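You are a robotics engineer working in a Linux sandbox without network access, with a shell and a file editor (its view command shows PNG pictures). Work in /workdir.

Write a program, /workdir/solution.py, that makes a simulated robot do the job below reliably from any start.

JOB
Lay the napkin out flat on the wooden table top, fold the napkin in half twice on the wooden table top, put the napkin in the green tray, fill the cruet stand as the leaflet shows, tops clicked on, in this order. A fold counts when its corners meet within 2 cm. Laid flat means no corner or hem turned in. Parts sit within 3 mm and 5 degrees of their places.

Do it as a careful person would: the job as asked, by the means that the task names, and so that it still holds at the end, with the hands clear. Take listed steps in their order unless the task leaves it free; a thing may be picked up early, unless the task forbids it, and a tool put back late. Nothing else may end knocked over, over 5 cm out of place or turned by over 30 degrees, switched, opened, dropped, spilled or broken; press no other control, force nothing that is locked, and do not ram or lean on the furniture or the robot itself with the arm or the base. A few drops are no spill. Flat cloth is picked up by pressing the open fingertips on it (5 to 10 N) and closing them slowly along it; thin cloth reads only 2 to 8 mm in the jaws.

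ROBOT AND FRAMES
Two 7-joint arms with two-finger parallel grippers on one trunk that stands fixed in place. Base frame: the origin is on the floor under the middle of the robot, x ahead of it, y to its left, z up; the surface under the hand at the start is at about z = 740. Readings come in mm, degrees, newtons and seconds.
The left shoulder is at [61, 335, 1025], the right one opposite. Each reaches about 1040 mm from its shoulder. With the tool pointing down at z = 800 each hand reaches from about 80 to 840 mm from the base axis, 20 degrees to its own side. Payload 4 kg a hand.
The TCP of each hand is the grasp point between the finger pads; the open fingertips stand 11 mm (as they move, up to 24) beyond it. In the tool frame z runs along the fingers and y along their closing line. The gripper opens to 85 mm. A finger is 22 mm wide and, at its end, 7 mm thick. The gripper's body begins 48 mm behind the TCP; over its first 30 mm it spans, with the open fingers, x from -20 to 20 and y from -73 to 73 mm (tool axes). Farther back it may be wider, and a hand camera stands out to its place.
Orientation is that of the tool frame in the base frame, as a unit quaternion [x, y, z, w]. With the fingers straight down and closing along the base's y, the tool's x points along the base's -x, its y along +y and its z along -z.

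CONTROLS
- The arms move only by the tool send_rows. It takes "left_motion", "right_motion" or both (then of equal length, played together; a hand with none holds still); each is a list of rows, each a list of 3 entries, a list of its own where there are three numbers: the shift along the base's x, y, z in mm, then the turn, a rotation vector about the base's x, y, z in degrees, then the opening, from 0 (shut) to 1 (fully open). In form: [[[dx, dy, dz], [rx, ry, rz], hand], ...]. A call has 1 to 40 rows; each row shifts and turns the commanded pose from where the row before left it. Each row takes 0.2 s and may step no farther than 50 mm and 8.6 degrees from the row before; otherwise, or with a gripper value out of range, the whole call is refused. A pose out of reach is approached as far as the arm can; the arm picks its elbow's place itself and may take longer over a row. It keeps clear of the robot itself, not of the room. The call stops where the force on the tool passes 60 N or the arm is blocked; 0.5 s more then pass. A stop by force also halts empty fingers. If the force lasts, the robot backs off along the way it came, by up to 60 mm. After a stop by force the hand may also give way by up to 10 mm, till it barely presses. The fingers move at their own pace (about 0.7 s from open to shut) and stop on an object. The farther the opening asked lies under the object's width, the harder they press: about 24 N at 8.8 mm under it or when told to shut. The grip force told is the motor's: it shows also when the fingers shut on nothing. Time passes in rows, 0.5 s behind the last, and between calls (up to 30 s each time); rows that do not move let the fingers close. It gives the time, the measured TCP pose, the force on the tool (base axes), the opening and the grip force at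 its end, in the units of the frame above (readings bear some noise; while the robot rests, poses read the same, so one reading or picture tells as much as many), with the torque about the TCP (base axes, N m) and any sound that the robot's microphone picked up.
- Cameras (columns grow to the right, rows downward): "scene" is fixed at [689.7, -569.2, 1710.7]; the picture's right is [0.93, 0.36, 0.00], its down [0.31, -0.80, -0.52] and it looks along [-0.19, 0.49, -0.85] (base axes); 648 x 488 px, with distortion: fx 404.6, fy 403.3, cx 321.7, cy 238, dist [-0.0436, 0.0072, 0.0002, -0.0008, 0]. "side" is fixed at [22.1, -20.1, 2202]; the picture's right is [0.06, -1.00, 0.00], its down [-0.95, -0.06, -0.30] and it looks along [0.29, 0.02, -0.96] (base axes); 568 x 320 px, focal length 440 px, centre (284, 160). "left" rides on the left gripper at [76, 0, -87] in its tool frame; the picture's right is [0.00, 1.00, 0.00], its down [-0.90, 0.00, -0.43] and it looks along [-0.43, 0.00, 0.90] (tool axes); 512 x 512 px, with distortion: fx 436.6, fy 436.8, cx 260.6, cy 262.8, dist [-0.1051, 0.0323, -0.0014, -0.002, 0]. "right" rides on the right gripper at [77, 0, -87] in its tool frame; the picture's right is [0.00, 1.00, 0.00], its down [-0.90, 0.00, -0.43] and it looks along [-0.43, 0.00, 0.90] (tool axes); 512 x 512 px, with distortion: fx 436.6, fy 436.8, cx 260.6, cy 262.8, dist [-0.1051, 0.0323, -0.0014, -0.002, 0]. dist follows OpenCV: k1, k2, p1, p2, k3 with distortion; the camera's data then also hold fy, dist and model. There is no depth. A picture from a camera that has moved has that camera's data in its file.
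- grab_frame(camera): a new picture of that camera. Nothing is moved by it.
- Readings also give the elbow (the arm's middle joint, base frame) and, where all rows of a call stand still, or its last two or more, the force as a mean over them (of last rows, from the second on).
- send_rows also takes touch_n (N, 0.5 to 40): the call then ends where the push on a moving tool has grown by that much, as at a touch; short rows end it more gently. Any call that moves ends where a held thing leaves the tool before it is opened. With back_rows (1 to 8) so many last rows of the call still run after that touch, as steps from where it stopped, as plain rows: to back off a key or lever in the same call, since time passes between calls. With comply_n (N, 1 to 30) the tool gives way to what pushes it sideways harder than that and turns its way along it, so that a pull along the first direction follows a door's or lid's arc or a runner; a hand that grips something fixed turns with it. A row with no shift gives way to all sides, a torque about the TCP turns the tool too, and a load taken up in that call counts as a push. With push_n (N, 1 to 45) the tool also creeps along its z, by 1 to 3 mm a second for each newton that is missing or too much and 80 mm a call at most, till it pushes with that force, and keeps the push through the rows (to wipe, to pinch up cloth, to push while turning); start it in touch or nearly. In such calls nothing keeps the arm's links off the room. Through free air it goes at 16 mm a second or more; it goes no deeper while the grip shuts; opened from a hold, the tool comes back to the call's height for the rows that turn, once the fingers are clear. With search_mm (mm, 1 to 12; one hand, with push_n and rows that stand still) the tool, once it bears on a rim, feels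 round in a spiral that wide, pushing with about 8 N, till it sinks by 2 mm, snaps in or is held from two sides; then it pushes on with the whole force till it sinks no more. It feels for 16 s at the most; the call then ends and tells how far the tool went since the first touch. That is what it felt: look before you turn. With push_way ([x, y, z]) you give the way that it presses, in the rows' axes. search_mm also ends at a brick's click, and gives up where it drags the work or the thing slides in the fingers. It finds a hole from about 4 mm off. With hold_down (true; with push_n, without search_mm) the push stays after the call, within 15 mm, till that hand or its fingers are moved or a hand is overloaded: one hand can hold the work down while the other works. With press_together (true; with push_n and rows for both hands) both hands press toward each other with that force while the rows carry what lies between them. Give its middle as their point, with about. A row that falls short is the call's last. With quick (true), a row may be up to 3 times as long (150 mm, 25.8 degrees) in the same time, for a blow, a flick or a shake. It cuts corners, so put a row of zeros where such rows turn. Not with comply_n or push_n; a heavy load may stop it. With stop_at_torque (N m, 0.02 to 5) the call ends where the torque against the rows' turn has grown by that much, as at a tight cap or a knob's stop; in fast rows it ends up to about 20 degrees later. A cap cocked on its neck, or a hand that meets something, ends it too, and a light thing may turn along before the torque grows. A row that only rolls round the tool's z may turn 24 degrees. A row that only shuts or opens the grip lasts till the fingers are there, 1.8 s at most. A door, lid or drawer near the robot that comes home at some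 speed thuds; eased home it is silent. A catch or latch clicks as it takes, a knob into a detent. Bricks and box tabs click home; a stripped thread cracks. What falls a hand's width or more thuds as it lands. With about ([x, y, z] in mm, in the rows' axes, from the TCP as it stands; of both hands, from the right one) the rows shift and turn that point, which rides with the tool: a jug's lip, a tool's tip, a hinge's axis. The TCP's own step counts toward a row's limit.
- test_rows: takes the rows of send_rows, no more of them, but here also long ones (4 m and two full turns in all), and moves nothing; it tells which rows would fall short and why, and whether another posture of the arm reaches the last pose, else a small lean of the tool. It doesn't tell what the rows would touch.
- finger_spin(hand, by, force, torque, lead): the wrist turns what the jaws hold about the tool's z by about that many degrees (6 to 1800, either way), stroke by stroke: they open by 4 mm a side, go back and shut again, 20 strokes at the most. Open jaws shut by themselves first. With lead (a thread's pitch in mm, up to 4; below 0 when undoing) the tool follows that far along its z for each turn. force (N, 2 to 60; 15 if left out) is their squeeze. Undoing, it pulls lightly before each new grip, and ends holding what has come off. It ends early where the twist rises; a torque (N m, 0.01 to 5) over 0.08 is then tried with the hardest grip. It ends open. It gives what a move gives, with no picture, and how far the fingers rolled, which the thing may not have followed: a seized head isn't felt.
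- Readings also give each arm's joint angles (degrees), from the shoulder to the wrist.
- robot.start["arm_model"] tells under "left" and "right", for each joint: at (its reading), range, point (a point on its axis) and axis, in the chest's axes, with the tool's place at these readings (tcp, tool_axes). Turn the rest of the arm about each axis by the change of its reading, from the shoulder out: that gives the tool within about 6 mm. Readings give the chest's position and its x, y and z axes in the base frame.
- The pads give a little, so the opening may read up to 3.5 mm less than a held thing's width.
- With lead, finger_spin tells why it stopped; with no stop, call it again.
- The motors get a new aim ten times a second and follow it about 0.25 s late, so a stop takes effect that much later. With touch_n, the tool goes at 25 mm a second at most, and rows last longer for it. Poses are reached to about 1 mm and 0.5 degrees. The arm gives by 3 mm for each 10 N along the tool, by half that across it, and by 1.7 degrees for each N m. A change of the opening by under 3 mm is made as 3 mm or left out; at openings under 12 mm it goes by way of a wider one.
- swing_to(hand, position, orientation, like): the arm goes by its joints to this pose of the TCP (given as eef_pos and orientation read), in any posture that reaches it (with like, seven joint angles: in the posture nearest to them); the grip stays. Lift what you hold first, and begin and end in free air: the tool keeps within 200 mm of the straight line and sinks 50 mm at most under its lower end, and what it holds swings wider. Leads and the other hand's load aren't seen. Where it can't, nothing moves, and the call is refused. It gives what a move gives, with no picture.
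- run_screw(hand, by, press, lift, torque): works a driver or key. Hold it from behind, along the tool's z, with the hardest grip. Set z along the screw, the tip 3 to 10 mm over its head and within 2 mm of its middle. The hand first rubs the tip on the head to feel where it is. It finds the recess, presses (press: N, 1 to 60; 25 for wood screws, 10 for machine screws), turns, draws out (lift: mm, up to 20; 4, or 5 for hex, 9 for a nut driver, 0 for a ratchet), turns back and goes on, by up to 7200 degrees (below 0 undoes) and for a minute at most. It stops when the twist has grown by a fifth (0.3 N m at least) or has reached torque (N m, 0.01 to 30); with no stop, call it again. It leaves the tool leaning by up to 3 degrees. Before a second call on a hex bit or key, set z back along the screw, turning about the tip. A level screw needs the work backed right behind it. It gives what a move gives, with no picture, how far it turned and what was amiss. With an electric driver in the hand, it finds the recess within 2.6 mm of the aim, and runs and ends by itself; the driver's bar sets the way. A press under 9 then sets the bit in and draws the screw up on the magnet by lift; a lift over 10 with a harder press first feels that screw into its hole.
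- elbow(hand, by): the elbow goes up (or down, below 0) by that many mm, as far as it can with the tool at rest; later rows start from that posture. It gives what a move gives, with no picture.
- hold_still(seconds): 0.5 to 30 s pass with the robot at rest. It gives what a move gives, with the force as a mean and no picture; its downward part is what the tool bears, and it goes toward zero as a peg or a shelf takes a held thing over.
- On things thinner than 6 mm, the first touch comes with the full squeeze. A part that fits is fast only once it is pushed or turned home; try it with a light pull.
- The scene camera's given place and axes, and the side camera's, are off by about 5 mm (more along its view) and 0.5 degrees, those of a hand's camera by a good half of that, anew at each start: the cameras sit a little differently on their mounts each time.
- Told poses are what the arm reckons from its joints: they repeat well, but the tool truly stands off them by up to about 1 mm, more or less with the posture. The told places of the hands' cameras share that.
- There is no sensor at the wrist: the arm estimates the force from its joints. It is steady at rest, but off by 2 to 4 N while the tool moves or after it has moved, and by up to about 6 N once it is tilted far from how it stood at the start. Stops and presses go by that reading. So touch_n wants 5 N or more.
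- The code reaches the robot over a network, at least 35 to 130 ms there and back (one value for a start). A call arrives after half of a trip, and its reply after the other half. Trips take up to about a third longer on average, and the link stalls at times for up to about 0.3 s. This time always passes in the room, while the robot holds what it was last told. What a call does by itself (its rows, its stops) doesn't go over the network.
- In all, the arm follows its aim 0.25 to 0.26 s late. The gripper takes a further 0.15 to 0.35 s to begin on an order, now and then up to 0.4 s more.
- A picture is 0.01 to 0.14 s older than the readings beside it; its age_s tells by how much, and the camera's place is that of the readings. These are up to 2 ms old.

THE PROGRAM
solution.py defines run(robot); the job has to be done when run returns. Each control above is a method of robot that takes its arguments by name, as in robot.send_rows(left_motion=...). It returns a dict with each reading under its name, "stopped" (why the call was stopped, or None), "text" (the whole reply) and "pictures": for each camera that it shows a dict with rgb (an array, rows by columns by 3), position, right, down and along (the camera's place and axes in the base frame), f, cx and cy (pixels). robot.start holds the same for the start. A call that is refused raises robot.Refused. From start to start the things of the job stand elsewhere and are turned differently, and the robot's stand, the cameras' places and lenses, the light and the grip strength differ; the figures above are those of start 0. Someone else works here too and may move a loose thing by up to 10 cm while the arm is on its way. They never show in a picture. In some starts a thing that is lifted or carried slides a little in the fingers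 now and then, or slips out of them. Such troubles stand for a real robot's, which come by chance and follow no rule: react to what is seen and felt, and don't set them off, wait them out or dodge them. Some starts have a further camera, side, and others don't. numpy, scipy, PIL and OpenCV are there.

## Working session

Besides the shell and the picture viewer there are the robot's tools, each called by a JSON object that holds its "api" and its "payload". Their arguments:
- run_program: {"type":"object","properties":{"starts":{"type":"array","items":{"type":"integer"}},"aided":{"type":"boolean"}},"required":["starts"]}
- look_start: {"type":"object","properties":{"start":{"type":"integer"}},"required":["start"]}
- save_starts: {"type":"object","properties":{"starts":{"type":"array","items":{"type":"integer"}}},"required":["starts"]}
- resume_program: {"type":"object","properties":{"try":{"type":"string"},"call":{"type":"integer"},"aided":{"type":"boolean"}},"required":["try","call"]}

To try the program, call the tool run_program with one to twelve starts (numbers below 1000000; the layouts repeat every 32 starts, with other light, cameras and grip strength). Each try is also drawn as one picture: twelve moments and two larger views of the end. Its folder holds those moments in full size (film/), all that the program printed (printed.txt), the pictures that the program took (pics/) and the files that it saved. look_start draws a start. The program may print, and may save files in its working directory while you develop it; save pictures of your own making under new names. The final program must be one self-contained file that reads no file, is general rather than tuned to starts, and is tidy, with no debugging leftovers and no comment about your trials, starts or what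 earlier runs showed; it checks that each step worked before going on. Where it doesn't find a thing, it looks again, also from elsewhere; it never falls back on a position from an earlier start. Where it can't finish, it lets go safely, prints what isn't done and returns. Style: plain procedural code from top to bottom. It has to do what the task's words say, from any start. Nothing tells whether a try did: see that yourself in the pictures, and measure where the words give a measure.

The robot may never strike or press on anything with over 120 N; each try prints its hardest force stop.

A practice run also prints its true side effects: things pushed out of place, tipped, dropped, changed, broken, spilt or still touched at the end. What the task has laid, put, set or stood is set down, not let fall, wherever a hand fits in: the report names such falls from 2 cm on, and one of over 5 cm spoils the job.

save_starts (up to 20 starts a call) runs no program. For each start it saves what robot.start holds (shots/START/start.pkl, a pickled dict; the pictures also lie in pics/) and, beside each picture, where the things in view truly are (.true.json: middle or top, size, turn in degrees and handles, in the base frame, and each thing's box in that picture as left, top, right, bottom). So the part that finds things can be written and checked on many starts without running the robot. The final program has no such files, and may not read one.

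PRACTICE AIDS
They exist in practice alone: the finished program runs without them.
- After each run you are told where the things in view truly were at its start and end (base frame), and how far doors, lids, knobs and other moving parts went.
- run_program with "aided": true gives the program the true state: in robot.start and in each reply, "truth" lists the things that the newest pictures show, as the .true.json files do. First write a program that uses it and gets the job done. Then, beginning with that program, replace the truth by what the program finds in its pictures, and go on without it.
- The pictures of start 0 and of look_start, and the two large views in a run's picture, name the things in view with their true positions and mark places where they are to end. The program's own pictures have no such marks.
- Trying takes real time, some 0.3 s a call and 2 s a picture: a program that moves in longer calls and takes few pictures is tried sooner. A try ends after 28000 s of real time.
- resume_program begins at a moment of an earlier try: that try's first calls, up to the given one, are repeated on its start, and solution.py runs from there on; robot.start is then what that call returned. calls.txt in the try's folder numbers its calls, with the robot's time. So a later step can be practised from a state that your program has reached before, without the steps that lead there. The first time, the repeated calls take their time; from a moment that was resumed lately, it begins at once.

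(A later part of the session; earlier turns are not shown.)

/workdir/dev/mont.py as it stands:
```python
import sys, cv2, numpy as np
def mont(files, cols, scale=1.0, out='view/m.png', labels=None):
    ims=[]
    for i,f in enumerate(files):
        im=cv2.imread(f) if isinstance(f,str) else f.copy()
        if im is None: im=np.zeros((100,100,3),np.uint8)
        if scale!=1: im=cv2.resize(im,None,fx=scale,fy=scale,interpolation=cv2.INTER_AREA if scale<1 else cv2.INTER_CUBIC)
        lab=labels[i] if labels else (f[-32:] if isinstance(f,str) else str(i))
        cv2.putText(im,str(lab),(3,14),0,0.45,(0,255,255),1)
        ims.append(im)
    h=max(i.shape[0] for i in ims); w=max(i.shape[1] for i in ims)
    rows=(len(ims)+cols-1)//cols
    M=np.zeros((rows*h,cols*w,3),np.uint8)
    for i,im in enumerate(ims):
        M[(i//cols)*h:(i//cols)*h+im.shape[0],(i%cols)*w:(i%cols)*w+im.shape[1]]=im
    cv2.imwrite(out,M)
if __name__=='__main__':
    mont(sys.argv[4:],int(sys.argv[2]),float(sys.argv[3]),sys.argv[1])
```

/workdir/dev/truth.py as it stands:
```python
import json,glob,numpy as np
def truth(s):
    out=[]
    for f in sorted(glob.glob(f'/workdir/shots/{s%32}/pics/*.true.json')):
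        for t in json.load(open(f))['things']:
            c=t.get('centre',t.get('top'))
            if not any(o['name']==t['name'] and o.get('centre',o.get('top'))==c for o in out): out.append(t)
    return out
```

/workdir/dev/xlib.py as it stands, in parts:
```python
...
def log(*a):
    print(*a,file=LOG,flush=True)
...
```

```bash
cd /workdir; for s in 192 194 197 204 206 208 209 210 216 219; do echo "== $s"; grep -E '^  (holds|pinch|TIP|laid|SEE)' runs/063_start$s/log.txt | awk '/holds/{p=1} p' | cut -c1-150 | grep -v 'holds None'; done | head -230
```

```text
== 192
  holds CC span 201 way 1 angle 37 final True worth [1.01, 1.05]
  pinch 44 l yaw -20 lean 0 o1.9 r yaw -87 lean 0 o1.9
  laid [235.  17.] [599.  17.] span 206 l o1.9 err 1 r o1.9 err 1
  TIP pre x015 l2 out 7 x 18 z8 o1.9 | r3 out 8 x 18 z22 o1.9 |
  TIP combed x017 l2 out 27 x 18 z1 o1.9 | r3 out 14 x 18 z1 o1.9 |
  SEE n018.png 0.94  st20 sides [310. 298. 304. 310.] z [1. 1. 1. 1.] top 757.0 mid [475.  15.]
  SEE n020.png 0.95  st17 sides [304. 306. 315. 307.] z [1. 1. 1. 1.] top 755.0 mid [478.  13.]
  SEE n022.png 0.96  st17 sides [303. 310. 311. 307.] z [0. 1. 1. 1.] top 755.0 mid [480.  11.]
  holds CC span 239 way 1 angle 179 final True worth [1.05, 1.05]
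  pinch 44 l yaw 89 lean 0 o1.9 r yaw 86 lean 4 o0.0
  pinch 54 r yaw 86 lean 4 o1.9
  laid [235.  17.] [599.  17.] span 241 l o1.9 err 1 r o1.9 err 1
  TIP pre x025 l1 out 11 x 18 z25 o1.9 | r2 out 2 x 26 z33 o1.9 |
  TIP combed x027 l1 out 13 x 17 z1 o1.9 | r2 out 2 x 26 z5 o1.9 |
  SEE n028.png 0.96  st7 sides [306. 298. 309. 317.] z [1. 1. 1. 6.] top 755.0 mid [478.  15.]
  holds CC span 239 way -1 angle 92 final True worth [1.05, 1.0]
  pinch 44 l yaw 1 lean 0 o2.4 r yaw -2 lean 0 o1.6
  laid [658.  17.] [280.  17.] span 223 l o1.9 err 0 r o1.6 err 1
  TIP pre x031 l0 out 4 x -17 z25 o1.9 | r3 out 12 x 5 z7 o1.6 |
  TIP combed x033 l0 out 11 x -16 z1 o1.9 | r3 out 31 x 6 z7 o1.6 |
  SEE n034.png 0.95  st12 sides [309. 309. 308. 305.] z [2. 1. 5. 9.] top 752.0 mid [404.  20.]
  SEE n037.png 0.98  st8 sides [315. 308. 307. 311.] z [1. 1. 1. 8.] top 750.0 mid [404.  23.]
== 194
  pinch 44 l yaw -48 lean 0 o2.1
  laid [ 235. -101.] [ 605. -101.] span 0 l o2.1 err 1
  SEE n012.png 0.31  st55 sides [141. 193. 335. 146.] z [1. 3. 4. 2.] top 782.0 mid [ 443. -129.]
  pinch 44 l yaw -150 lean 0 o2.9
  laid [ 235. -101.] [ 605. -101.] span 0 l o2.9 err 1
  SEE n014.png 0.38  st23 sides [274. 173. 340. 100.] z [8. 1. 1. 1.] top 775.0 mid [ 433. -102.]
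  holds CC span 234 way -1 angle 166 final False worth [0.99, 0.4]
  pinch 44 l yaw 66 lean 0 o2.9 r yaw 87 lean 0 o2.5
  laid [ 635. -101.] [ 257. -101.] span 210 l o2.5 err 1 r o2.1 err 1
  TIP pre x017 l2 out 2 x -18 z24 o2.5 | r1 out 8 x -20 z15 o2.1 |
  TIP combed x019 l2 out 11 x -19 z1 o2.5 | r1 out 22 x -15 z7 o2.1 |
  SEE n021.png 0.89  st23 sides [302. 314. 300. 283.] z [ 1.  1. 10.  1.] top 760.0 mid [ 375. -102.]
  SEE n024.png 0.92  st22 sides [316. 312. 301. 293.] z [ 1.  1. 10.  1.] top 757.0 mid [ 373. -104.]
  SEE n027.png 0.94  st22 sides [310. 308. 299. 313.] z [1. 1. 4. 1.] top 754.0 mid [ 373. -103.]
  holds CC span 225 way 1 angle -4 final False worth [1.05, 0.9]
  pinch 44 l yaw -89 lean 2 o2.1 r yaw -96 lean 12 o0.0
  pinch 54 r yaw -96 lean 12 o10.8
  laid [ 235. -101.] [ 593. -101.] span 206 l o2.1 err 2 r o2.9 err 1
  TIP pre x030 l0 out 9 x 16 z24 o2.1 | r1 out 0 x -2 z15 o2.9 |
  TIP combed x032 l0 out 12 x 16 z5 o2.1 | r1 out 15 x -6 z1 o2.9 |
  SEE n033.png 0.81  st21 sides [302. 276. 291. 275.] z [ 1.  1. 10.  1.] top 766.0 mid [471. -99.]
  SEE n035.png 0.83  st22 sides [318. 278. 300. 274.] z [1. 1. 5. 1.] top 767.0 mid [ 474. -100.]
== 197
  holds Ca span 163 way 1 angle 25 final False worth [1.05, 0.55]
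  pinch 44 l yaw -27 lean 0 o1.9 r yaw -94 lean 0 o1.9
  laid [235. -19.] [599. -19.] span 189 l o1.9 err 1 r o1.9 err 1
  TIP pre x012 l2 out 4 x 18 z19 o1.9 | r3 out 8 x 5 z1 o1.9 |
  TIP combed x014 l2 out 16 x 17 z1 o1.9 | r3 out 41 x 4 z1 o1.9 |
  SEE n015.png 0.92  st16 sides [313. 275. 308. 315.] z [1. 1. 3. 1.] top 763.0 mid [474. -34.]
  SEE n017.png 0.92  st17 sides [310. 277. 316. 316.] z [1. 1. 2. 1.] top 763.0 mid [476. -34.]
  holds CC span 241 way 1 angle -180 final True worth [1.05, 0.69]
  pinch 44 l yaw 91 lean 0 o2.4 r yaw 93 lean 0 o2.4
  laid [235. -19.] [599. -19.] span 221 l o1.9 err 1 r o1.9 err 1
  TIP pre x020 l1 out 6 x 16 z18 o1.9 | r2 out 5 x 16 z19 o1.9 |
  TIP combed x022 l1 out 15 x 16 z1 o1.9 | r2 out 16 x 17 z2 o1.9 |
  SEE n023.png 0.96  st5 sides [302. 303. 310. 317.] z [1. 2. 2. 1.] top 750.0 mid [475. -26.]
  pinch 38 l yaw 1 lean 0 o1.9 r yaw 1 lean 0 o1.9
  laid [ 470. -164.] [470. 101.] span 279 l o1.9 err 1 r o1.9 err 2
== 204
  pinch 44 l yaw 66 lean 0 o2.0
  laid [244.  12.] [634.  12.] span 0 l o2.0 err 2
  SEE n021.png 0.43  st24 sides [266. 115. 402. 184.] z [-35.   1.   1.   1.] top 769.0 mid [444.  -5.]
  pinch 44 l yaw -142 lean 0 o2.0
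  laid [244.  12.] [634.  12.] span 0 l o2.0 err 1
  SEE n023.png 0.4  st55 sides [355. 120. 323. 144.] z [1. 1. 1. 1.] top 775.0 mid [466.  23.]
  holds CC span 269 way -1 angle 6 final False worth [0.7, 1.03]
  pinch 44 l yaw -57 lean 0 o2.0 r yaw -61 lean 0 o2.0
  laid [706.  12.] [328.  12.] span 257 l o2.0 err 1 r o2.0 err 2
  TIP pre x026 l3 out -25 x 33 z1 o2.0 | r2 out 23 x -14 z9 o2.0 |
  TIP combed x028 l3 out -28 x 44 z1 o2.0 | r2 out 31 x -16 z1 o2.0 |
  SEE n030.png 0.71  st25 sides [320. 261. 199. 322.] z [2. 1. 1. 1.] top 781.0 mid [392.  43.]
  holds CC span 207 way 1 angle 30 final False worth [0.64, 0.56]
  pinch 44 l yaw -69 lean 0 o2.0 r yaw -74 lean 0 o2.4
  laid [244.  12.] [622.  12.] span 190 l o2.0 err 1 r o2.0 err 1
  TIP pre x033 l1 out -8 x 2 z20 o2.0 | r2 out 10 x 18 z6 o2.0 |
  TIP combed x035 l1 out 2 x -3 z5 o2.0 | r2 out 30 x 20 z3 o2.0 |
  SEE n036.png 0.93  st26 sides [302. 288. 320. 314.] z [1. 4. 2. 4.] top 760.0 mid [498.  24.]
  SEE n038.png 0.96  st26 sides [312. 300. 313. 315.] z [1. 3. 4. 5.] top 759.0 mid [497.  21.]
== 206
  holds CC span 177 way 1 angle 13 final True worth [1.01, 1.05]
  pinch 44 l yaw -34 lean 0 o2.2 r yaw -104 lean 0 o2.2
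  laid [235. -75.] [599. -75.] span 222 l o2.2 err 0 r o2.2 err 1
  TIP pre x013 l2 out 6 x 21 z19 o2.2 | r3 out 3 x 17 z20 o2.2 |
  TIP combed x015 l2 out 15 x 20 z1 o2.2 | r3 out 13 x 18 z1 o2.2 |
  SEE n016.png 0.98  st7 sides [311. 305. 310. 306.] z [13.  1.  1.  1.] top 753.0 mid [478. -70.]
  pinch 38 l yaw 3 lean 0 o2.2 r yaw 3 lean 0 o2.2
  laid [ 470. -220.] [470.  45.] span 284 l o2.2 err 1 r o2.2 err 1
  SEE n021.png 0.27 gap 13 st7 sides [160. 158. 160. 161.] z [8. 1. 5. 4.] top 755.0 mid [379. -15.]
  SEE n023.png 0.27 gap 13 st5 sides [160. 158. 159. 160.] z [8. 1. 5. 4.] top 755.0 mid [379. -15.]
  SEE n024.png 0.27 gap 16 st6 sides [163. 161. 157. 159.] z [9. 1. 4. 4.] top 756.0 mid [450. -25.]
  pinch 60 l yaw 9 lean 3 o2.9
  SEE n025.png 0.26 gap 19 st5 sides [161. 161. 164. 157.] z [16.  6.  9.  8.] top 762.0 mid [387. 248.]
== 208
  holds CC span 182 way 1 angle 123 final False worth [0.97, 0.9]
  pinch 44 l yaw 25 lean 0 o2.0 r yaw 37 lean 0 o2.0
  laid [247. -22.] [625. -22.] span 207 l o2.0 err 1 r o2.0 err 1
  TIP pre x023 l1 out 7 x 20 z22 o2.0 | r2 out 13 x 21 z9 o2.0 |
  TIP combed x025 l1 out 15 x 17 z1 o2.0 | r2 out 26 x 22 z1 o2.0 |
  SEE n026.png 0.96  st15 sides [311. 289. 308. 315.] z [1. 1. 1. 1.] top 762.0 mid [501. -27.]
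  holds CC span 238 way -1 angle 89 final True worth [1.05, 1.05]
  pinch 44 l yaw -3 lean 0 o2.0 r yaw 3 lean 0 o2.4
  laid [708. -22.] [331. -22.] span 223 l o2.0 err 1 r o2.0 err 1
  TIP pre x029 l0 out 3 x -16 z20 o2.0 | r3 out 7 x -17 z21 o2.0 |
  TIP combed x031 l0 out 15 x -16 z1 o2.0 | r3 out 15 x -15 z1 o2.0 |
  SEE n033.png 0.98  st6 sides [315. 311. 311. 305.] z [1. 3. 1. 1.] top 752.0 mid [457. -29.]
  pinch 38 l yaw 3 lean 0 o2.0 r yaw 3 lean 0 o2.0
  laid [ 496. -167.] [496.  98.] span 286 l o2.0 err 1 r o2.0 err 0
  SEE n038.png 0.26 gap 12 st5 sides [161. 160. 152. 157.] z [1. 4. 2. 1.] top 756.0 mid [410.  39.]
  SEE n040.png 0.26 gap 12 st4 sides [159. 160. 154. 156.] z [1. 4. 2. 1.] top 756.0 mid [408.  38.]
  SEE n041.png 0.27 gap 22 st5 sides [162. 158. 153. 156.] z [1. 4. 2. 1.] top 761.0 mid [546.  30.]
  pinch 60 l yaw 9 lean 3 o3.2
  SEE n042.png 0.24 gap 19 st9 sides [153. 156. 161. 152.] z [6. 9. 8. 7.] top 780.0 mid [389. 273.]
== 209
  holds CC span 162 way 1 angle 33 final True worth [0.53, 1.05]
  pinch 44 l yaw -11 lean 0 o2.1 r yaw -102 lean 0 o2.1
  laid [ 235. -129.] [ 565. -129.] span 214 l o2.1 err 2 r o2.1 err 1
  TIP pre x022 l2 out 1 x -20 z0 o2.1 | r3 out 8 x 22 z22 o2.1 |
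  TIP combed x024 l2 out 33 x -13 z1 o2.1 | r3 out 14 x 21 z1 o2.1 |
  SEE n025.png 0.8  st20 sides [311. 315. 271. 224.] z [1. 4. 4. 1.] top 769.0 mid [ 457. -127.]
  holds CC span 234 way 1 angle -8 final True worth [1.05, 1.05]
  pinch 44 l yaw -94 lean 18 o2.8 r yaw -100 lean 0 o2.4
  laid [ 235. -129.] [ 565. -129.] span 207 l o1.8 err 2 r o2.1 err 0
  TIP pre x028 l3 out 19 x 11 z39 o1.8 | r0 out 14 x 18 z26 o2.1 |
  TIP combed x030 l3 out 19 x 11 z7 o1.8 | r0 out 14 x 19 z1 o2.1 |
  SEE n031.png 0.89  st21 sides [296. 283. 316. 295.] z [ 1.  1. 12.  1.] top 759.0 mid [ 443. -122.]
  SEE n033.png 0.95  st18 sides [317. 296. 307. 315.] z [ 1.  1. 10.  1.] top 756.0 mid [ 445. -121.]
  holds CC span 242 way 1 angle 0 final True worth [1.05, 1.05]
  pinch 44 l yaw -86 lean 16 o1.8 r yaw -90 lean 0 o0.0
  pinch 54 r yaw -90 lean 0 o2.1
  laid [ 235. -129.] [ 565. -129.] span 227 l o1.8 err 1 r o2.1 err 1
  TIP pre x036 l0 out 13 x 13 z1 o1.8 | r1 out 9 x 24 z39 o2.1 |
  TIP combed x038 l0 out 25 x 13 z2 o1.8 | r1 out 8 x 24 z10 o2.1 |
  SEE n039.png 0.91  st13 sides [279. 298. 316. 316.] z [2. 1. 4. 2.] top 757.0 mid [ 452. -130.]
  SEE n041.png 0.97  st12 sides [312. 296. 315. 316.] z [2. 1. 7. 2.] top 755.0 mid [ 453. -130.]
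== 210
  holds aa span 141 way 1 angle 75 final False worth [0.5, 0.51]
  pinch 44 l yaw 78 lean 0 o1.9 r yaw -48 lean 0 o1.9
  laid [ 235. -117.] [ 561. -117.] span 135 l o2.4 err 1 r o1.9 err 1
  TIP pre x023 l2 out -11 x -1 z1 o2.4 | r3 out 16 x -41 z2 o1.9 |
  TIP combed x025 l2 out -14 x 6 z1 o2.4 | r3 out 19 x -37 z2 o1.9 |
  SEE n026.png 0.52  st44 sides [298. 215. 216. 189.] z [1. 1. 1. 2.] top 780.0 mid [ 465. -139.]
  holds CC span 211 way 1 angle 145 final False worth [1.05, 0.84]
  pinch 44 l yaw 76 lean 0 o1.9 r yaw -2 lean 0 o1.9
  laid [ 235. -117.] [ 561. -117.] span 267 l o1.9 err 1 r o1.9 err 1
  TIP pre x029 l1 out 4 x 20 z21 o1.9 | r2 out -20 x -31 z1 o1.9 |
  TIP combed x031 l1 out 15 x 19 z1 o1.9 | r2 out -11 x -22 z0 o1.9 |
  SEE n032.png 0.73  st12 sides [159. 326. 326. 294.] z [1. 1. 1. 1.] top 771.0 mid [ 479. -148.]
  holds CC span 231 way -1 angle 21 final True worth [1.03, 1.05]
  pinch 44 l yaw -74 lean 0 o2.4 r yaw -66 lean 0 o2.4
  laid [ 620. -117.] [ 257. -117.] span 206 l o1.9 err 2 r o1.9 err 1
  TIP pre x035 l1 out 12 x -21 z7 o1.9 | r0 out -3 x -15 z21 o1.9 |
  TIP combed x037 l1 out 30 x -20 z1 o1.9 | r0 out 10 x -18 z1 o1.9 |
  SEE n039.png 0.94  st8 sides [314. 299. 304. 309.] z [ 1.  1. 14.  6.] top 754.0 mid [ 380. -106.]
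  SEE n042.png 0.97  st7 sides [309. 311. 315. 302.] z [ 1.  1. 10.  4.] top 751.0 mid [ 382. -105.]
== 216
  holds CC span 166 way 1 angle 27 final True worth [1.02, 1.05]
  pinch 44 l yaw -12 lean 18 o2.0 r yaw -89 lean 6 o2.0
  laid [ 297. -114.] [ 675. -114.] span 223 l o2.0 err 1 r o2.0 err 1
  TIP pre x013 l2 out 11 x 16 z23 o2.0 | r3 out 11 x 16 z23 o2.0 |
  TIP combed x015 l2 out 13 x 18 z1 o2.0 | r3 out 14 x 16 z1 o2.0 |
  SEE n016.png 0.95  st12 sides [303. 308. 308. 308.] z [1. 1. 1. 1.] top 755.0 mid [ 554. -133.]
  SEE n018.png 0.96  st12 sides [303. 304. 317. 310.] z [1. 1. 1. 1.] top 755.0 mid [ 555. -133.]
  holds CC span 242 way 1 angle 180 final True worth [1.05, 1.03]
  pinch 44 l yaw 91 lean 0 o0.0 r yaw 90 lean 0 o2.0
  pinch 54 l yaw 91 lean 0 o2.4
  laid [ 297. -114.] [ 675. -114.] span 223 l o2.4 err 1 r o2.0 err 1
  TIP pre x021 l1 out 9 x 20 z21 o2.4 | r2 out 10 x 17 z21 o2.0 |
  TIP combed x023 l1 out 14 x 20 z1 o2.4 | r2 out 16 x 17 z1 o2.0 |
  SEE n024.png 0.97  st7 sides [306. 306. 310. 314.] z [1. 1. 2. 2.] top 750.0 mid [ 554. -122.]
  holds CC span 239 way -1 angle 90 final True worth [1.05, 1.05]
  pinch 44 l yaw -3 lean 0 o2.0 r yaw -4 lean 0 o2.0
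  laid [ 759. -114.] [ 381. -114.] span 223 l o2.0 err 1 r o2.0 err 1
  TIP pre x027 l0 out -6 x -14 z22 o2.0 | r3 out 5 x -14 z20 o2.0 |
  TIP combed x029 l0 out 13 x -18 z1 o2.0 | r3 out 15 x -14 z1 o2.0 |
  SEE n031.png 0.99  st5 sides [311. 310. 310. 311.] z [1. 1. 1. 1.] top 747.0 mid [ 506. -113.]
  pinch 38 l yaw -1 lean 6 o2.0 r yaw -1 lean 0 o2.0
  laid [ 546. -259.] [546.   6.] span 284 l o2.0 err 2 r o2.0 err 2
  SEE n036.png 0.26 gap 17 st5 sides [165. 157. 154. 159.] z [1. 5. 1. 2.] top 761.0 mid [454. -56.]
== 219
  holds aC span 245 way 1 angle 47 final False worth [0.55, 1.05]
  pinch 44 l yaw 16 lean 0 o1.5 r yaw -96 lean 0 o2.0
  laid [ 235. -114.] [ 569. -114.] span 267 l o1.5 err 2 r o2.0 err 1
  TIP pre x020 l2 out -30 x -54 z3 o1.5 | r3 out 10 x 20 z23 o2.0 |
  TIP combed x022 l2 out -33 x -67 z4 o1.5 | r3 out 15 x 19 z1 o2.0 |
  SEE n023.png 0.6  st21 sides [293. 343. 163. 217.] z [2. 0. 3. 1.] top 772.0 mid [492. -92.]
  holds Ca span 162 way -1 angle 154 final False worth [1.05, 0.53]
  pinch 44 l yaw 60 lean 0 o2.0 r yaw 65 lean 0 o2.0
  laid [ 628. -114.] [ 257. -114.] span 142 l o2.0 err 2 r o2.0 err 1
  TIP pre x026 l0 out -4 x -13 z16 o2.0 | r3 out -8 x 47 z1 o2.0 |
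  TIP combed x028 l0 out 14 x -17 z1 o2.0 | r3 out 0 x 43 z1 o2.0 |
  SEE n029.png 0.7  st16 sides [311. 229. 306. 212.] z [3. 1. 2. 1.] top 775.0 mid [ 383. -107.]
  holds aC span 166 way 1 angle -179 final False worth [0.53, 1.05]
  pinch 44 l yaw 83 lean 0 o0.0 r yaw 91 lean 0 o2.0
  pinch 54 l yaw 83 lean 0 o2.0
  laid [ 235. -114.] [ 569. -114.] span 157 l o2.0 err 1 r o2.0 err 1
  TIP pre x032 l0 out 36 x -6 z3 o2.0 | r1 out 4 x 12 z19 o2.0 |
  TIP combed x034 l0 out 44 x -11 z1 o2.0 | r1 out 15 x 13 z1 o2.0 |
  SEE n035.png 0.73  st13 sides [282. 229. 309. 271.] z [1. 1. 1. 1.] top 765.0 mid [ 451. -110.]
  holds CC span 218 way 1 angle 5 final False worth [0.68, 1.05]
  pinch 44 l yaw -87 lean 6 o2.0 r yaw -90 lean 0 o0.0
  pinch 54 r yaw -90 lean 0 o2.4
  laid [ 235. -114.] [ 569. -114.] span 207 l o2.0 err 1 r o2.4 err 1
  TIP pre x038 l1 out 12 x 19 z1 o2.0 | r2 out 6 x 20 z21 o2.4 |
  TIP combed x040 l1 out 33 x 15 z7 o2.0 | r2 out 14 x 24 z1 o2.4 |
  SEE n041.png 0.82  st21 sides [294. 260. 312. 287.] z [1. 2. 1. 1.] top 769.0 mid [ 456. -109.]
  SEE n043.png 0.86  st20 sides [298. 267. 318. 283.] z [1. 1. 1. 1.] top 761.0 mid [ 456. -110.]
```

```bash
cd /workdir; cat > /tmp/a.py <<'E'
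import glob,re,collections
S=collections.defaultdict(lambda:[0,0])
for f in sorted(glob.glob('runs/0[2-6]*/log.txt')):
    L=open(f).read().split('\n'); ctx=''
    for i,l in enumerate(L):
        if re.match(r'(spread|fold_first|fetch|fold_second|put_in)',l): ctx=l.split()[0]
        m=re.match(r'  pinch (\d+) ',l)
        if m and ctx in('spread','fold_first'):
            for h,y,le,o in re.findall(r'([lr]) yaw (-?\d+) lean (\d+) o([\d.]+)',l):
                y=abs(int(y))%180; y=min(y,180-y)
                k=(f[5:8],ctx,m.group(1),'x' if y>60 else 'y' if y<30 else 'd'); S[k][0]+=1; S[k][1]+=float(o)<0.7
for k in sorted(S): print(k,S[k])
E
python3 /tmp/a.py; grep -B7 -A3 'pinch 44.*o0.0' runs/063_start216/log.txt runs/063_start192/log.txt runs/063_start209/log.txt | cut -c18-220
```

```text
('037', 'fold_first', '38', 'y') [8, 0]
('037', 'spread', '38', 'd') [31, 0]
('037', 'spread', '38', 'x') [78, 5]
('037', 'spread', '38', 'y') [93, 5]
('038', 'fold_first', '38', 'y') [10, 0]
('038', 'spread', '44', 'd') [14, 0]
('038', 'spread', '44', 'x') [38, 5]
('038', 'spread', '44', 'y') [40, 0]
('039', 'spread', '44', 'x') [1, 0]
('039', 'spread', '44', 'y') [1, 0]
('049', 'fold_first', '38', 'y') [2, 0]
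('063', 'fold_first', '38', 'y') [8, 0]
('063', 'spread', '44', 'd') [5, 0]
('063', 'spread', '44', 'x') [35, 6]
('063', 'spread', '44', 'y') [16, 0]
('063', 'spread', '54', 'x') [6, 0]
/log.txt-  SEE n018.png 0.96  st12 sides [303. 304. 317. 310.] z [1. 1. 1. 1.] top 755.0 mid [ 555. -133.]
/log.txt-  corners 0.60/0.10(01):0@18 0.55/0.57(10):3@2 1.03/0.80(11):2@1 1.05/1.05(01):1@2 hems 58
/log.txt-  holds CC span 242 way 1 angle 180 final True worth [1.05, 1.03]
/log.txt-spread {} c115 t158
/log.txt-    c118 t166 l[435.2   4.8 769.6] F[0. 1. 1.] o43.9 r[677.1   3.3 770.2] F[ 0.  1. -1.] o44.9 {'touch_n': 12}   
/log.txt-    c119 t168 l[435.8   4.5 763.1] F[-1.  3.  9.] o44.5 r[677.7   4.2 764.3] F[-1.  1.  7.] o43.5 {'push_n': 8}   
/log.txt-    c120 t172 l[436.7   4.1 765. ] F[2. 0. 7.] o0.0 r[679.5   4.9 766.2] F[0. 2. 6.] o2.0 {'push_n': 7}   
/log.txt:  pinch 44 l yaw 91 lean 0 o0.0 r yaw 90 lean 0 o2.0
/log.txt-    c122 t175 l[435.4   4.5 772.8] F[ 1. -1. -1.] o54.7    
/log.txt-    c123 t176 l[435.6   5.6 769.5] F[1. 0. 1.] o54.4 {'touch_n': 12}   
/log.txt-    c124 t178 l[436.8   5.3 760.4] F[1. 1. 8.] o55.1 {'push_n': 8}   

/log.txt-  corners 0.21/0.66(00):0@20 0.60/0.42(10):3@4 1.05/1.05(11):2@2 1.05/1.05(01):1@1 hems 58
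/log.txt-  holds CC span 239 way 1 angle 179 final True worth [1.05, 1.05]
/log.txt-spread {} c147 t215
/log.txt-    c150 t224 l[365.1 148.4 769.3] F[-3. -2.  2.] o43.5 r[603.7 146.  770.4] F[0. 2. 2.] o44.5 {'touch_n': 12}   
/log.txt-    c151 t226 l[365.6 148.4 763.2] F[-2.  0.  8.] o44.0 r[604.5 147.  763.8] F[-1.  1.  8.] o44.8 {'push_n': 8}   
/log.txt-    c152 t235 l[367.4 147.9 765.4] F[-2.  2.  9.] o7.2 r[603.8 148.  766.2] F[-3.  1.  7.] o8.3 {'push_n': 7}   
/log.txt-    c153 t236 l[365.5 149.3 773.7] F[-3.  0. -1.] o1.9 r[603.7 146.7 772.1] F[-0.  0. -2.] o0.0   the held thing left the tool; the commanded p  
/log.txt:  pinch 44 l yaw 89 lean 0 o1.9 r yaw 86 lean 4 o0.0
/log.txt-    c154 t238 r[603.6 146.7 771.8] F[-0.  0. -2.] o53.6    
/log.txt-    c155 t239 r[604.6 145.3 771. ] F[-0.  2.  0.] o53.6 {'touch_n': 12}   
/log.txt-    c156 t241 r[605.  146.2 761.7] F[-1. -0.  7.] o54.4 {'push_n': 8}   

/log.txt-smooth {}  c202 t298
/log.txt-  corners 1.05/1.05(01):1@3 0.73/1.05(00):0@3 0.05/0.09(10):3@1 hems 50
/log.txt-  holds CC span 242 way 1 angle 0 final True worth [1.05, 1.05]
/log.txt-spread {} c202 t298
/log.txt-    c205 t306 l[ 567.5 -250.4  772.3] F[-0.  0.  2.] o44.1 r[ 326.2 -260.1  769.7] F[0. 0. 2.] o44.1 {'touch_n': 12}   
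/log.txt-    c206 t308 l[ 568.3 -254.   764.4] F[-1.  3.  6.] o44.4 r[ 326.3 -259.8  763. ] F[-0.  0.  5.] o44.1 {'push_n': 8}   
/log.txt-    c207 t311 l[ 564.6 -257.1  767.8] F[-1.  1.  3.] o7.3 r[ 329.4 -259.6  765.8] F[0. 0. 2.] o17.1 {'push_n': 7}  the held thing left the tool; the commanded p  
/log.txt:  pinch 44 l yaw -86 lean 16 o1.8 r yaw -90 lean 0 o0.0
/log.txt-    c209 t314 r[ 329.8 -259.3  777.4] F[-0.  2. -1.] o53.9    
/log.txt-    c210 t315 r[ 326.6 -260.4  770.2] F[0. 1. 1.] o53.9 {'touch_n': 12}   
/log.txt-    c211 t317 r[ 326.3 -259.8  761.6] F[-1.  2.  2.] o54.2 {'push_n': 8}   
```

```bash
cd /workdir; cat dev/v.py; cat dev/t17.py; cat dev/p1_look.py | sed -n 1,200p
```

```text
import glob,json,numpy as np,cv2,sys,time
src=''.join(open(f).read() for f in sorted(glob.glob('/workdir/dev/p[0-8]*.py')))
exec(src,globals())
RUNS=sorted({p.split('/')[-1] for p in glob.glob('/workdir/runs/020_*')},key=lambda r:int(r.split('start')[1]))
def raw(f):
    c=json.load(open(f[:-4]+'.json')); c['rgb']=cv2.imread(f)[:,:,::-1].copy(); return c
def pic(f,hand=None):
    c=raw(f); tr=c.pop('truth',None); hand=hand or c.get('hand') or ('left' if 'overL' in f or 'tray' in f else 'right')
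    p=prepared(c,hand,np.array(c['tcp']),np.array(c['axes']),c['opening']); p['truth']=tr or []; p['file']=f; return p
def files(run,tag=''): return sorted(glob.glob(f'/workdir/runs/{run}/x*{tag}*.png'))
def begin(run):
    state.clear(); state['cameras']={}
    return [pic(f) for f in files(run,'over')]
def thing(p,name): return [t for t in p['truth'] if t['name']==name]
def crop(p,centre,half=40,scale=4,marks=(),gain=1.0):
    u,v=project(p,centre); h=int(half); M=np.array([[scale,0,-(u-h)*scale],[0,scale,-(v-h)*scale]],float)
    im=cv2.warpAffine(np.clip(p['rgb'][:,:,::-1]*gain,0,255).astype(np.uint8),M,(2*h*scale,2*h*scale),flags=cv2.INTER_CUBIC)
    for pts,col in marks:
        for q in project(p,np.asarray(pts,float).reshape(-1,3)): cv2.circle(im,tuple(np.round(M@[*q,1]).astype(int).tolist()),1,col,-1)
    return im
from mont import mont
from truth import truth
np.set_printoptions(suppress=True,linewidth=170,precision=1)
def tr0(run,name): return [t for t in truth(int(run.split('start')[1])) if t['name']==name]
def fixtures(P):
    b=state['board']=find_patch(P,'grey',BOARD,748,np.array([500,-375]),160,[-4,0,4])
    state['tray']=find_patch(P,'tray',TRAY,760,b['foot'][:2]+[-80,610],120,range(-20,21,5)); state['leaflet']=find_leaflet(P)
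import sys; sys.path.insert(0,'/workdir/dev')
__name__='x'; exec(open('/workdir/dev/t11.py').read())
def hmap(s,R=190,k=1.3):
    o=np.arange(-R,R,1/k); mid=(s['outline'].min(0)+s['outline'].max(0))/2; P=np.stack(np.meshgrid(mid[0]-o,mid[1]-o,indexing='ij'),-1)
    h=sample(s['relief'],(P-s['origin'])[...,::-1]/2); im=cv2.applyColorMap(np.clip((h+2)*10,0,255).astype(np.uint8),cv2.COLORMAP_TURBO)
    px=lambda q:(int(round((mid[1]-q[1]+R)*k)),int(round((mid[0]-q[0]+R)*k)))
    for q in s['outline'][::2]: cv2.circle(im,px(q),0,(255,255,255),-1)
    for i in range(0,24,4): im[-20:,i*12:i*12+48]=cv2.applyColorMap(np.uint8([[(i+2)*10]]),cv2.COLORMAP_TURBO)[0,0]; cv2.putText(im,str(i),(i*12+10,im.shape[0]-4),0,0.5,(255,255,255),1)
    return im


# ---------------------------------------------------------------- pictures

# Tints are the logs of red over green and of green over blue; colours are ranges of tint, less the wood's.
WOOD_TINT = np.array([0.38, 0.47])
COLOURS = {"oil cruet": ((-9, -0.5), (0.0, 9)), "vinegar cruet": ((-0.15, 9), (-9, -0.6)),
           "cheese shaker": ((-0.25, 0.3), (0.6, 9)), "chili shaker": ((0.55, 9), (-0.5, 0.3)),
           "grey": ((-0.55, -0.12), (-0.6, -0.15)), "tray": ((-9, -0.38), (-0.55, -0.05)),
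           "stand": ((-0.17, 0.15), (-0.45, -0.13)), "red": ((0.22, 9), (-0.7, -0.05)), "cloth": ((-0.42, 9), (-0.8, -0.15))}


def blurred(layer, sigma):
    return cv2.GaussianBlur(layer, (0, 0), sigma)


def disc(size):
    return cv2.getStructuringElement(cv2.MORPH_ELLIPSE, (int(size) | 1, int(size) | 1))


def edge_field(logs):
    """Edges as vectors at twice their angle, of a length that levels off at one."""
    across, down = (cv2.Sobel(logs, cv2.CV_32F, *order, scale=1 / 8) for order in ((1, 0), (0, 1)))
    field = np.dstack([(down ** 2 - across ** 2).mean(2), (-2 * across * down).mean(2)])
    length = np.linalg.norm(field, axis=2, keepdims=True) + 1e-9
    return field / np.sqrt(length) / (np.sqrt(length) + 0.05)


def finger_mask(picture, point, axes, width):
    mask = np.zeros(picture["rgb"].shape[:2], np.uint8)
    for side in (1, -1):
        corners = [(x, side * (width / 2 + y), fingertip_reach(width) - back)
                   for half, ys, back in ((13, (-2, 10), -2), (14, (-2, 22), 36), (20, (-8, 40), 60))
                   for x in (half, -half) for y in ys]
        outline = cv2.convexHull(project(picture, point + np.array(corners) @ axes.T).astype(np.int32))
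        cv2.fillConvexPoly(mask, outline, 1)
    return mask > 0


def prepared(picture, hand, point, axes, width):
    """Adds to a picture its colours as told from the table's wood, its edges and its dark spots."""
    picture = {key: np.array(value, float) if isinstance(value, list) else value for key, value in picture.items()}
    logs = np.log(blurred(picture["rgb"].astype(np.float32), 0.8) + 6)
    tint = logs[..., :2] - logs[..., 1:]
    picture.update(light=logs.mean(2), edges=edge_field(logs))
    if hand not in state["cameras"]:
        wood = np.linalg.norm(tint - WOOD_TINT, axis=2) < 0.3
        state["cameras"][hand] = {"wood": np.median(tint[wood], axis=0), "shift": mount_shift(picture, point, axes, width)}
    picture["position"] = picture["position"] + axes @ state["cameras"][hand]["shift"]
    picture["tint"] = tint - state["cameras"][hand]["wood"]
    picture["clear"] = (~finger_mask(picture, point, axes, width)).astype(np.float32)
    return picture


def look(hand):
    picture = state["robot"].grab_frame(camera=hand)["pictures"][hand]
    return prepared(picture, hand, position(hand), orientation(hand), opening(hand))


def sample(layer, pixels):
    """A layer's values at pixel places; zero outside the picture."""
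    flat = pixels.reshape(-1, 2).astype(np.float32)
    rows = np.resize(flat, (len(flat) // 1024 + 1, 1024, 2))
    values = cv2.remap(layer, rows, None, cv2.INTER_LINEAR)
    return values.reshape(-1, *layer.shape[2:])[:len(flat)].reshape(*pixels.shape[:-1], *layer.shape[2:])


def edge_match(picture, points, tangents, sigma):
    """How well the picture has edges that run along the tangents at the points."""
    pixels = project(picture, points)
    run = project(picture, points + tangents) - pixels
    angle = 2 * np.arctan2(run[..., 1], run[..., 0])
    field = sample(softened(picture, "edges", sigma), pixels)
    return field[..., 0] * np.cos(angle) + field[..., 1] * np.sin(angle)


def step_up(values, level, width):
    return np.clip((values - level) / width + 0.5, 0, 1)


def cue(picture, name):
    """How much each pixel shows a colour, a small hole or something black, from 0 to 1."""
    light = picture["light"]
    per_mm = picture["f"] / (picture["position"][2] - TABLE)
    if name == "checks":
        return cv2.morphologyEx(cue(picture, "red"), cv2.MORPH_CLOSE, np.ones((int(26 * per_mm) | 1,) * 2))
    if name == "redness":
        return step_up(picture["tint"][..., 0], 0.1, 0.8)
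    if name == "paleness":
        return -picture["tint"][..., 1]
    if name == "hole":
        xx, yy, xy = (cv2.Sobel(blurred(light, per_mm), cv2.CV_32F, *order, scale=0.25) for order in ((2, 0), (0, 2), (1, 1)))
        return step_up(((xx + yy) / 2 - np.hypot((xx - yy) / 2, xy)) * (per_mm ** 2 + 1), 0.08, 0.12)
    if name == "black":
        around = cv2.morphologyEx(light, cv2.MORPH_CLOSE, np.ones((int(45 * per_mm) | 1,) * 2))
        return step_up(around - light, 0.6, 1.0) * step_up(-np.abs(picture["tint"][..., 0] + 0.3), -0.2, 0.15)
    bounds = [step_up(picture["tint"][..., index], low, 0.14) * step_up(-picture["tint"][..., index], -high, 0.14)
              for index, (low, high) in enumerate(COLOURS[name])]
    return bounds[0] * bounds[1]


def softened(picture, name, sigma):
    if (name, sigma) not in picture:
        layer = picture[name] if name in picture else cue(picture, name)
        picture[name, sigma] = blurred(layer, sigma)
    return picture[name, sigma]


def best_fit(score, guesses, spread):
    """The values, from the guesses on, that score best, and their score. The pictures sharpen as it goes."""
    random, values, spread = np.random.default_rng(0), np.array(guesses, float), np.array(spread, float)
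    for sigma in (2.0, 2.0, 2.0, 1.0, 1.0, 1.0, 1.0, 1.0, 1.0):
        marks = score(values, sigma)
        best = values[np.argsort(-marks)[:12]]
        values = np.vstack([best, np.repeat(best, 14, axis=0) + random.normal(size=(14 * len(best), len(spread))) * spread])
        spread = spread * 0.66
    return best[0], float(marks.max())


def mount_shift(picture, point, axes, width):
    """How far the camera sits from its told place, in the tool frame, judged by where it sees the fingertips."""
    tip, half = fingertip_reach(width), width / 2
    marks = [((x, half, tip), (0, -0.7, 0.7)) for x in np.linspace(-9, 6, 8)]
    marks += [((-11, half, tip - back), (-0.7, -0.7, 0)) for back in np.linspace(4, 24, 8)]
    marks += [((8, half + y, tip), (0.7, 0, 0.7)) for y in np.linspace(2, 5, 8)]
    points, outward = np.concatenate([marks, np.array(marks) * [1, -1, 1]]).transpose(1, 0, 2)

    def score(shifts, sigma):
        inside, outside = (sample(softened(picture, "light", sigma),
                                  project(picture, point + (points + side * sigma * outward - shifts[:, None]) @ axes.T))
                           for side in (-0.4, 0.4))
        return np.tanh(np.exp(outside - inside) / 3 - 1 / 3).mean(1)

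    return best_fit(score, np.mgrid[-8:9:2, -8:9:2, -8:9:4].reshape(3, -1).T, [1.5, 1.5, 2.0])[0]
```

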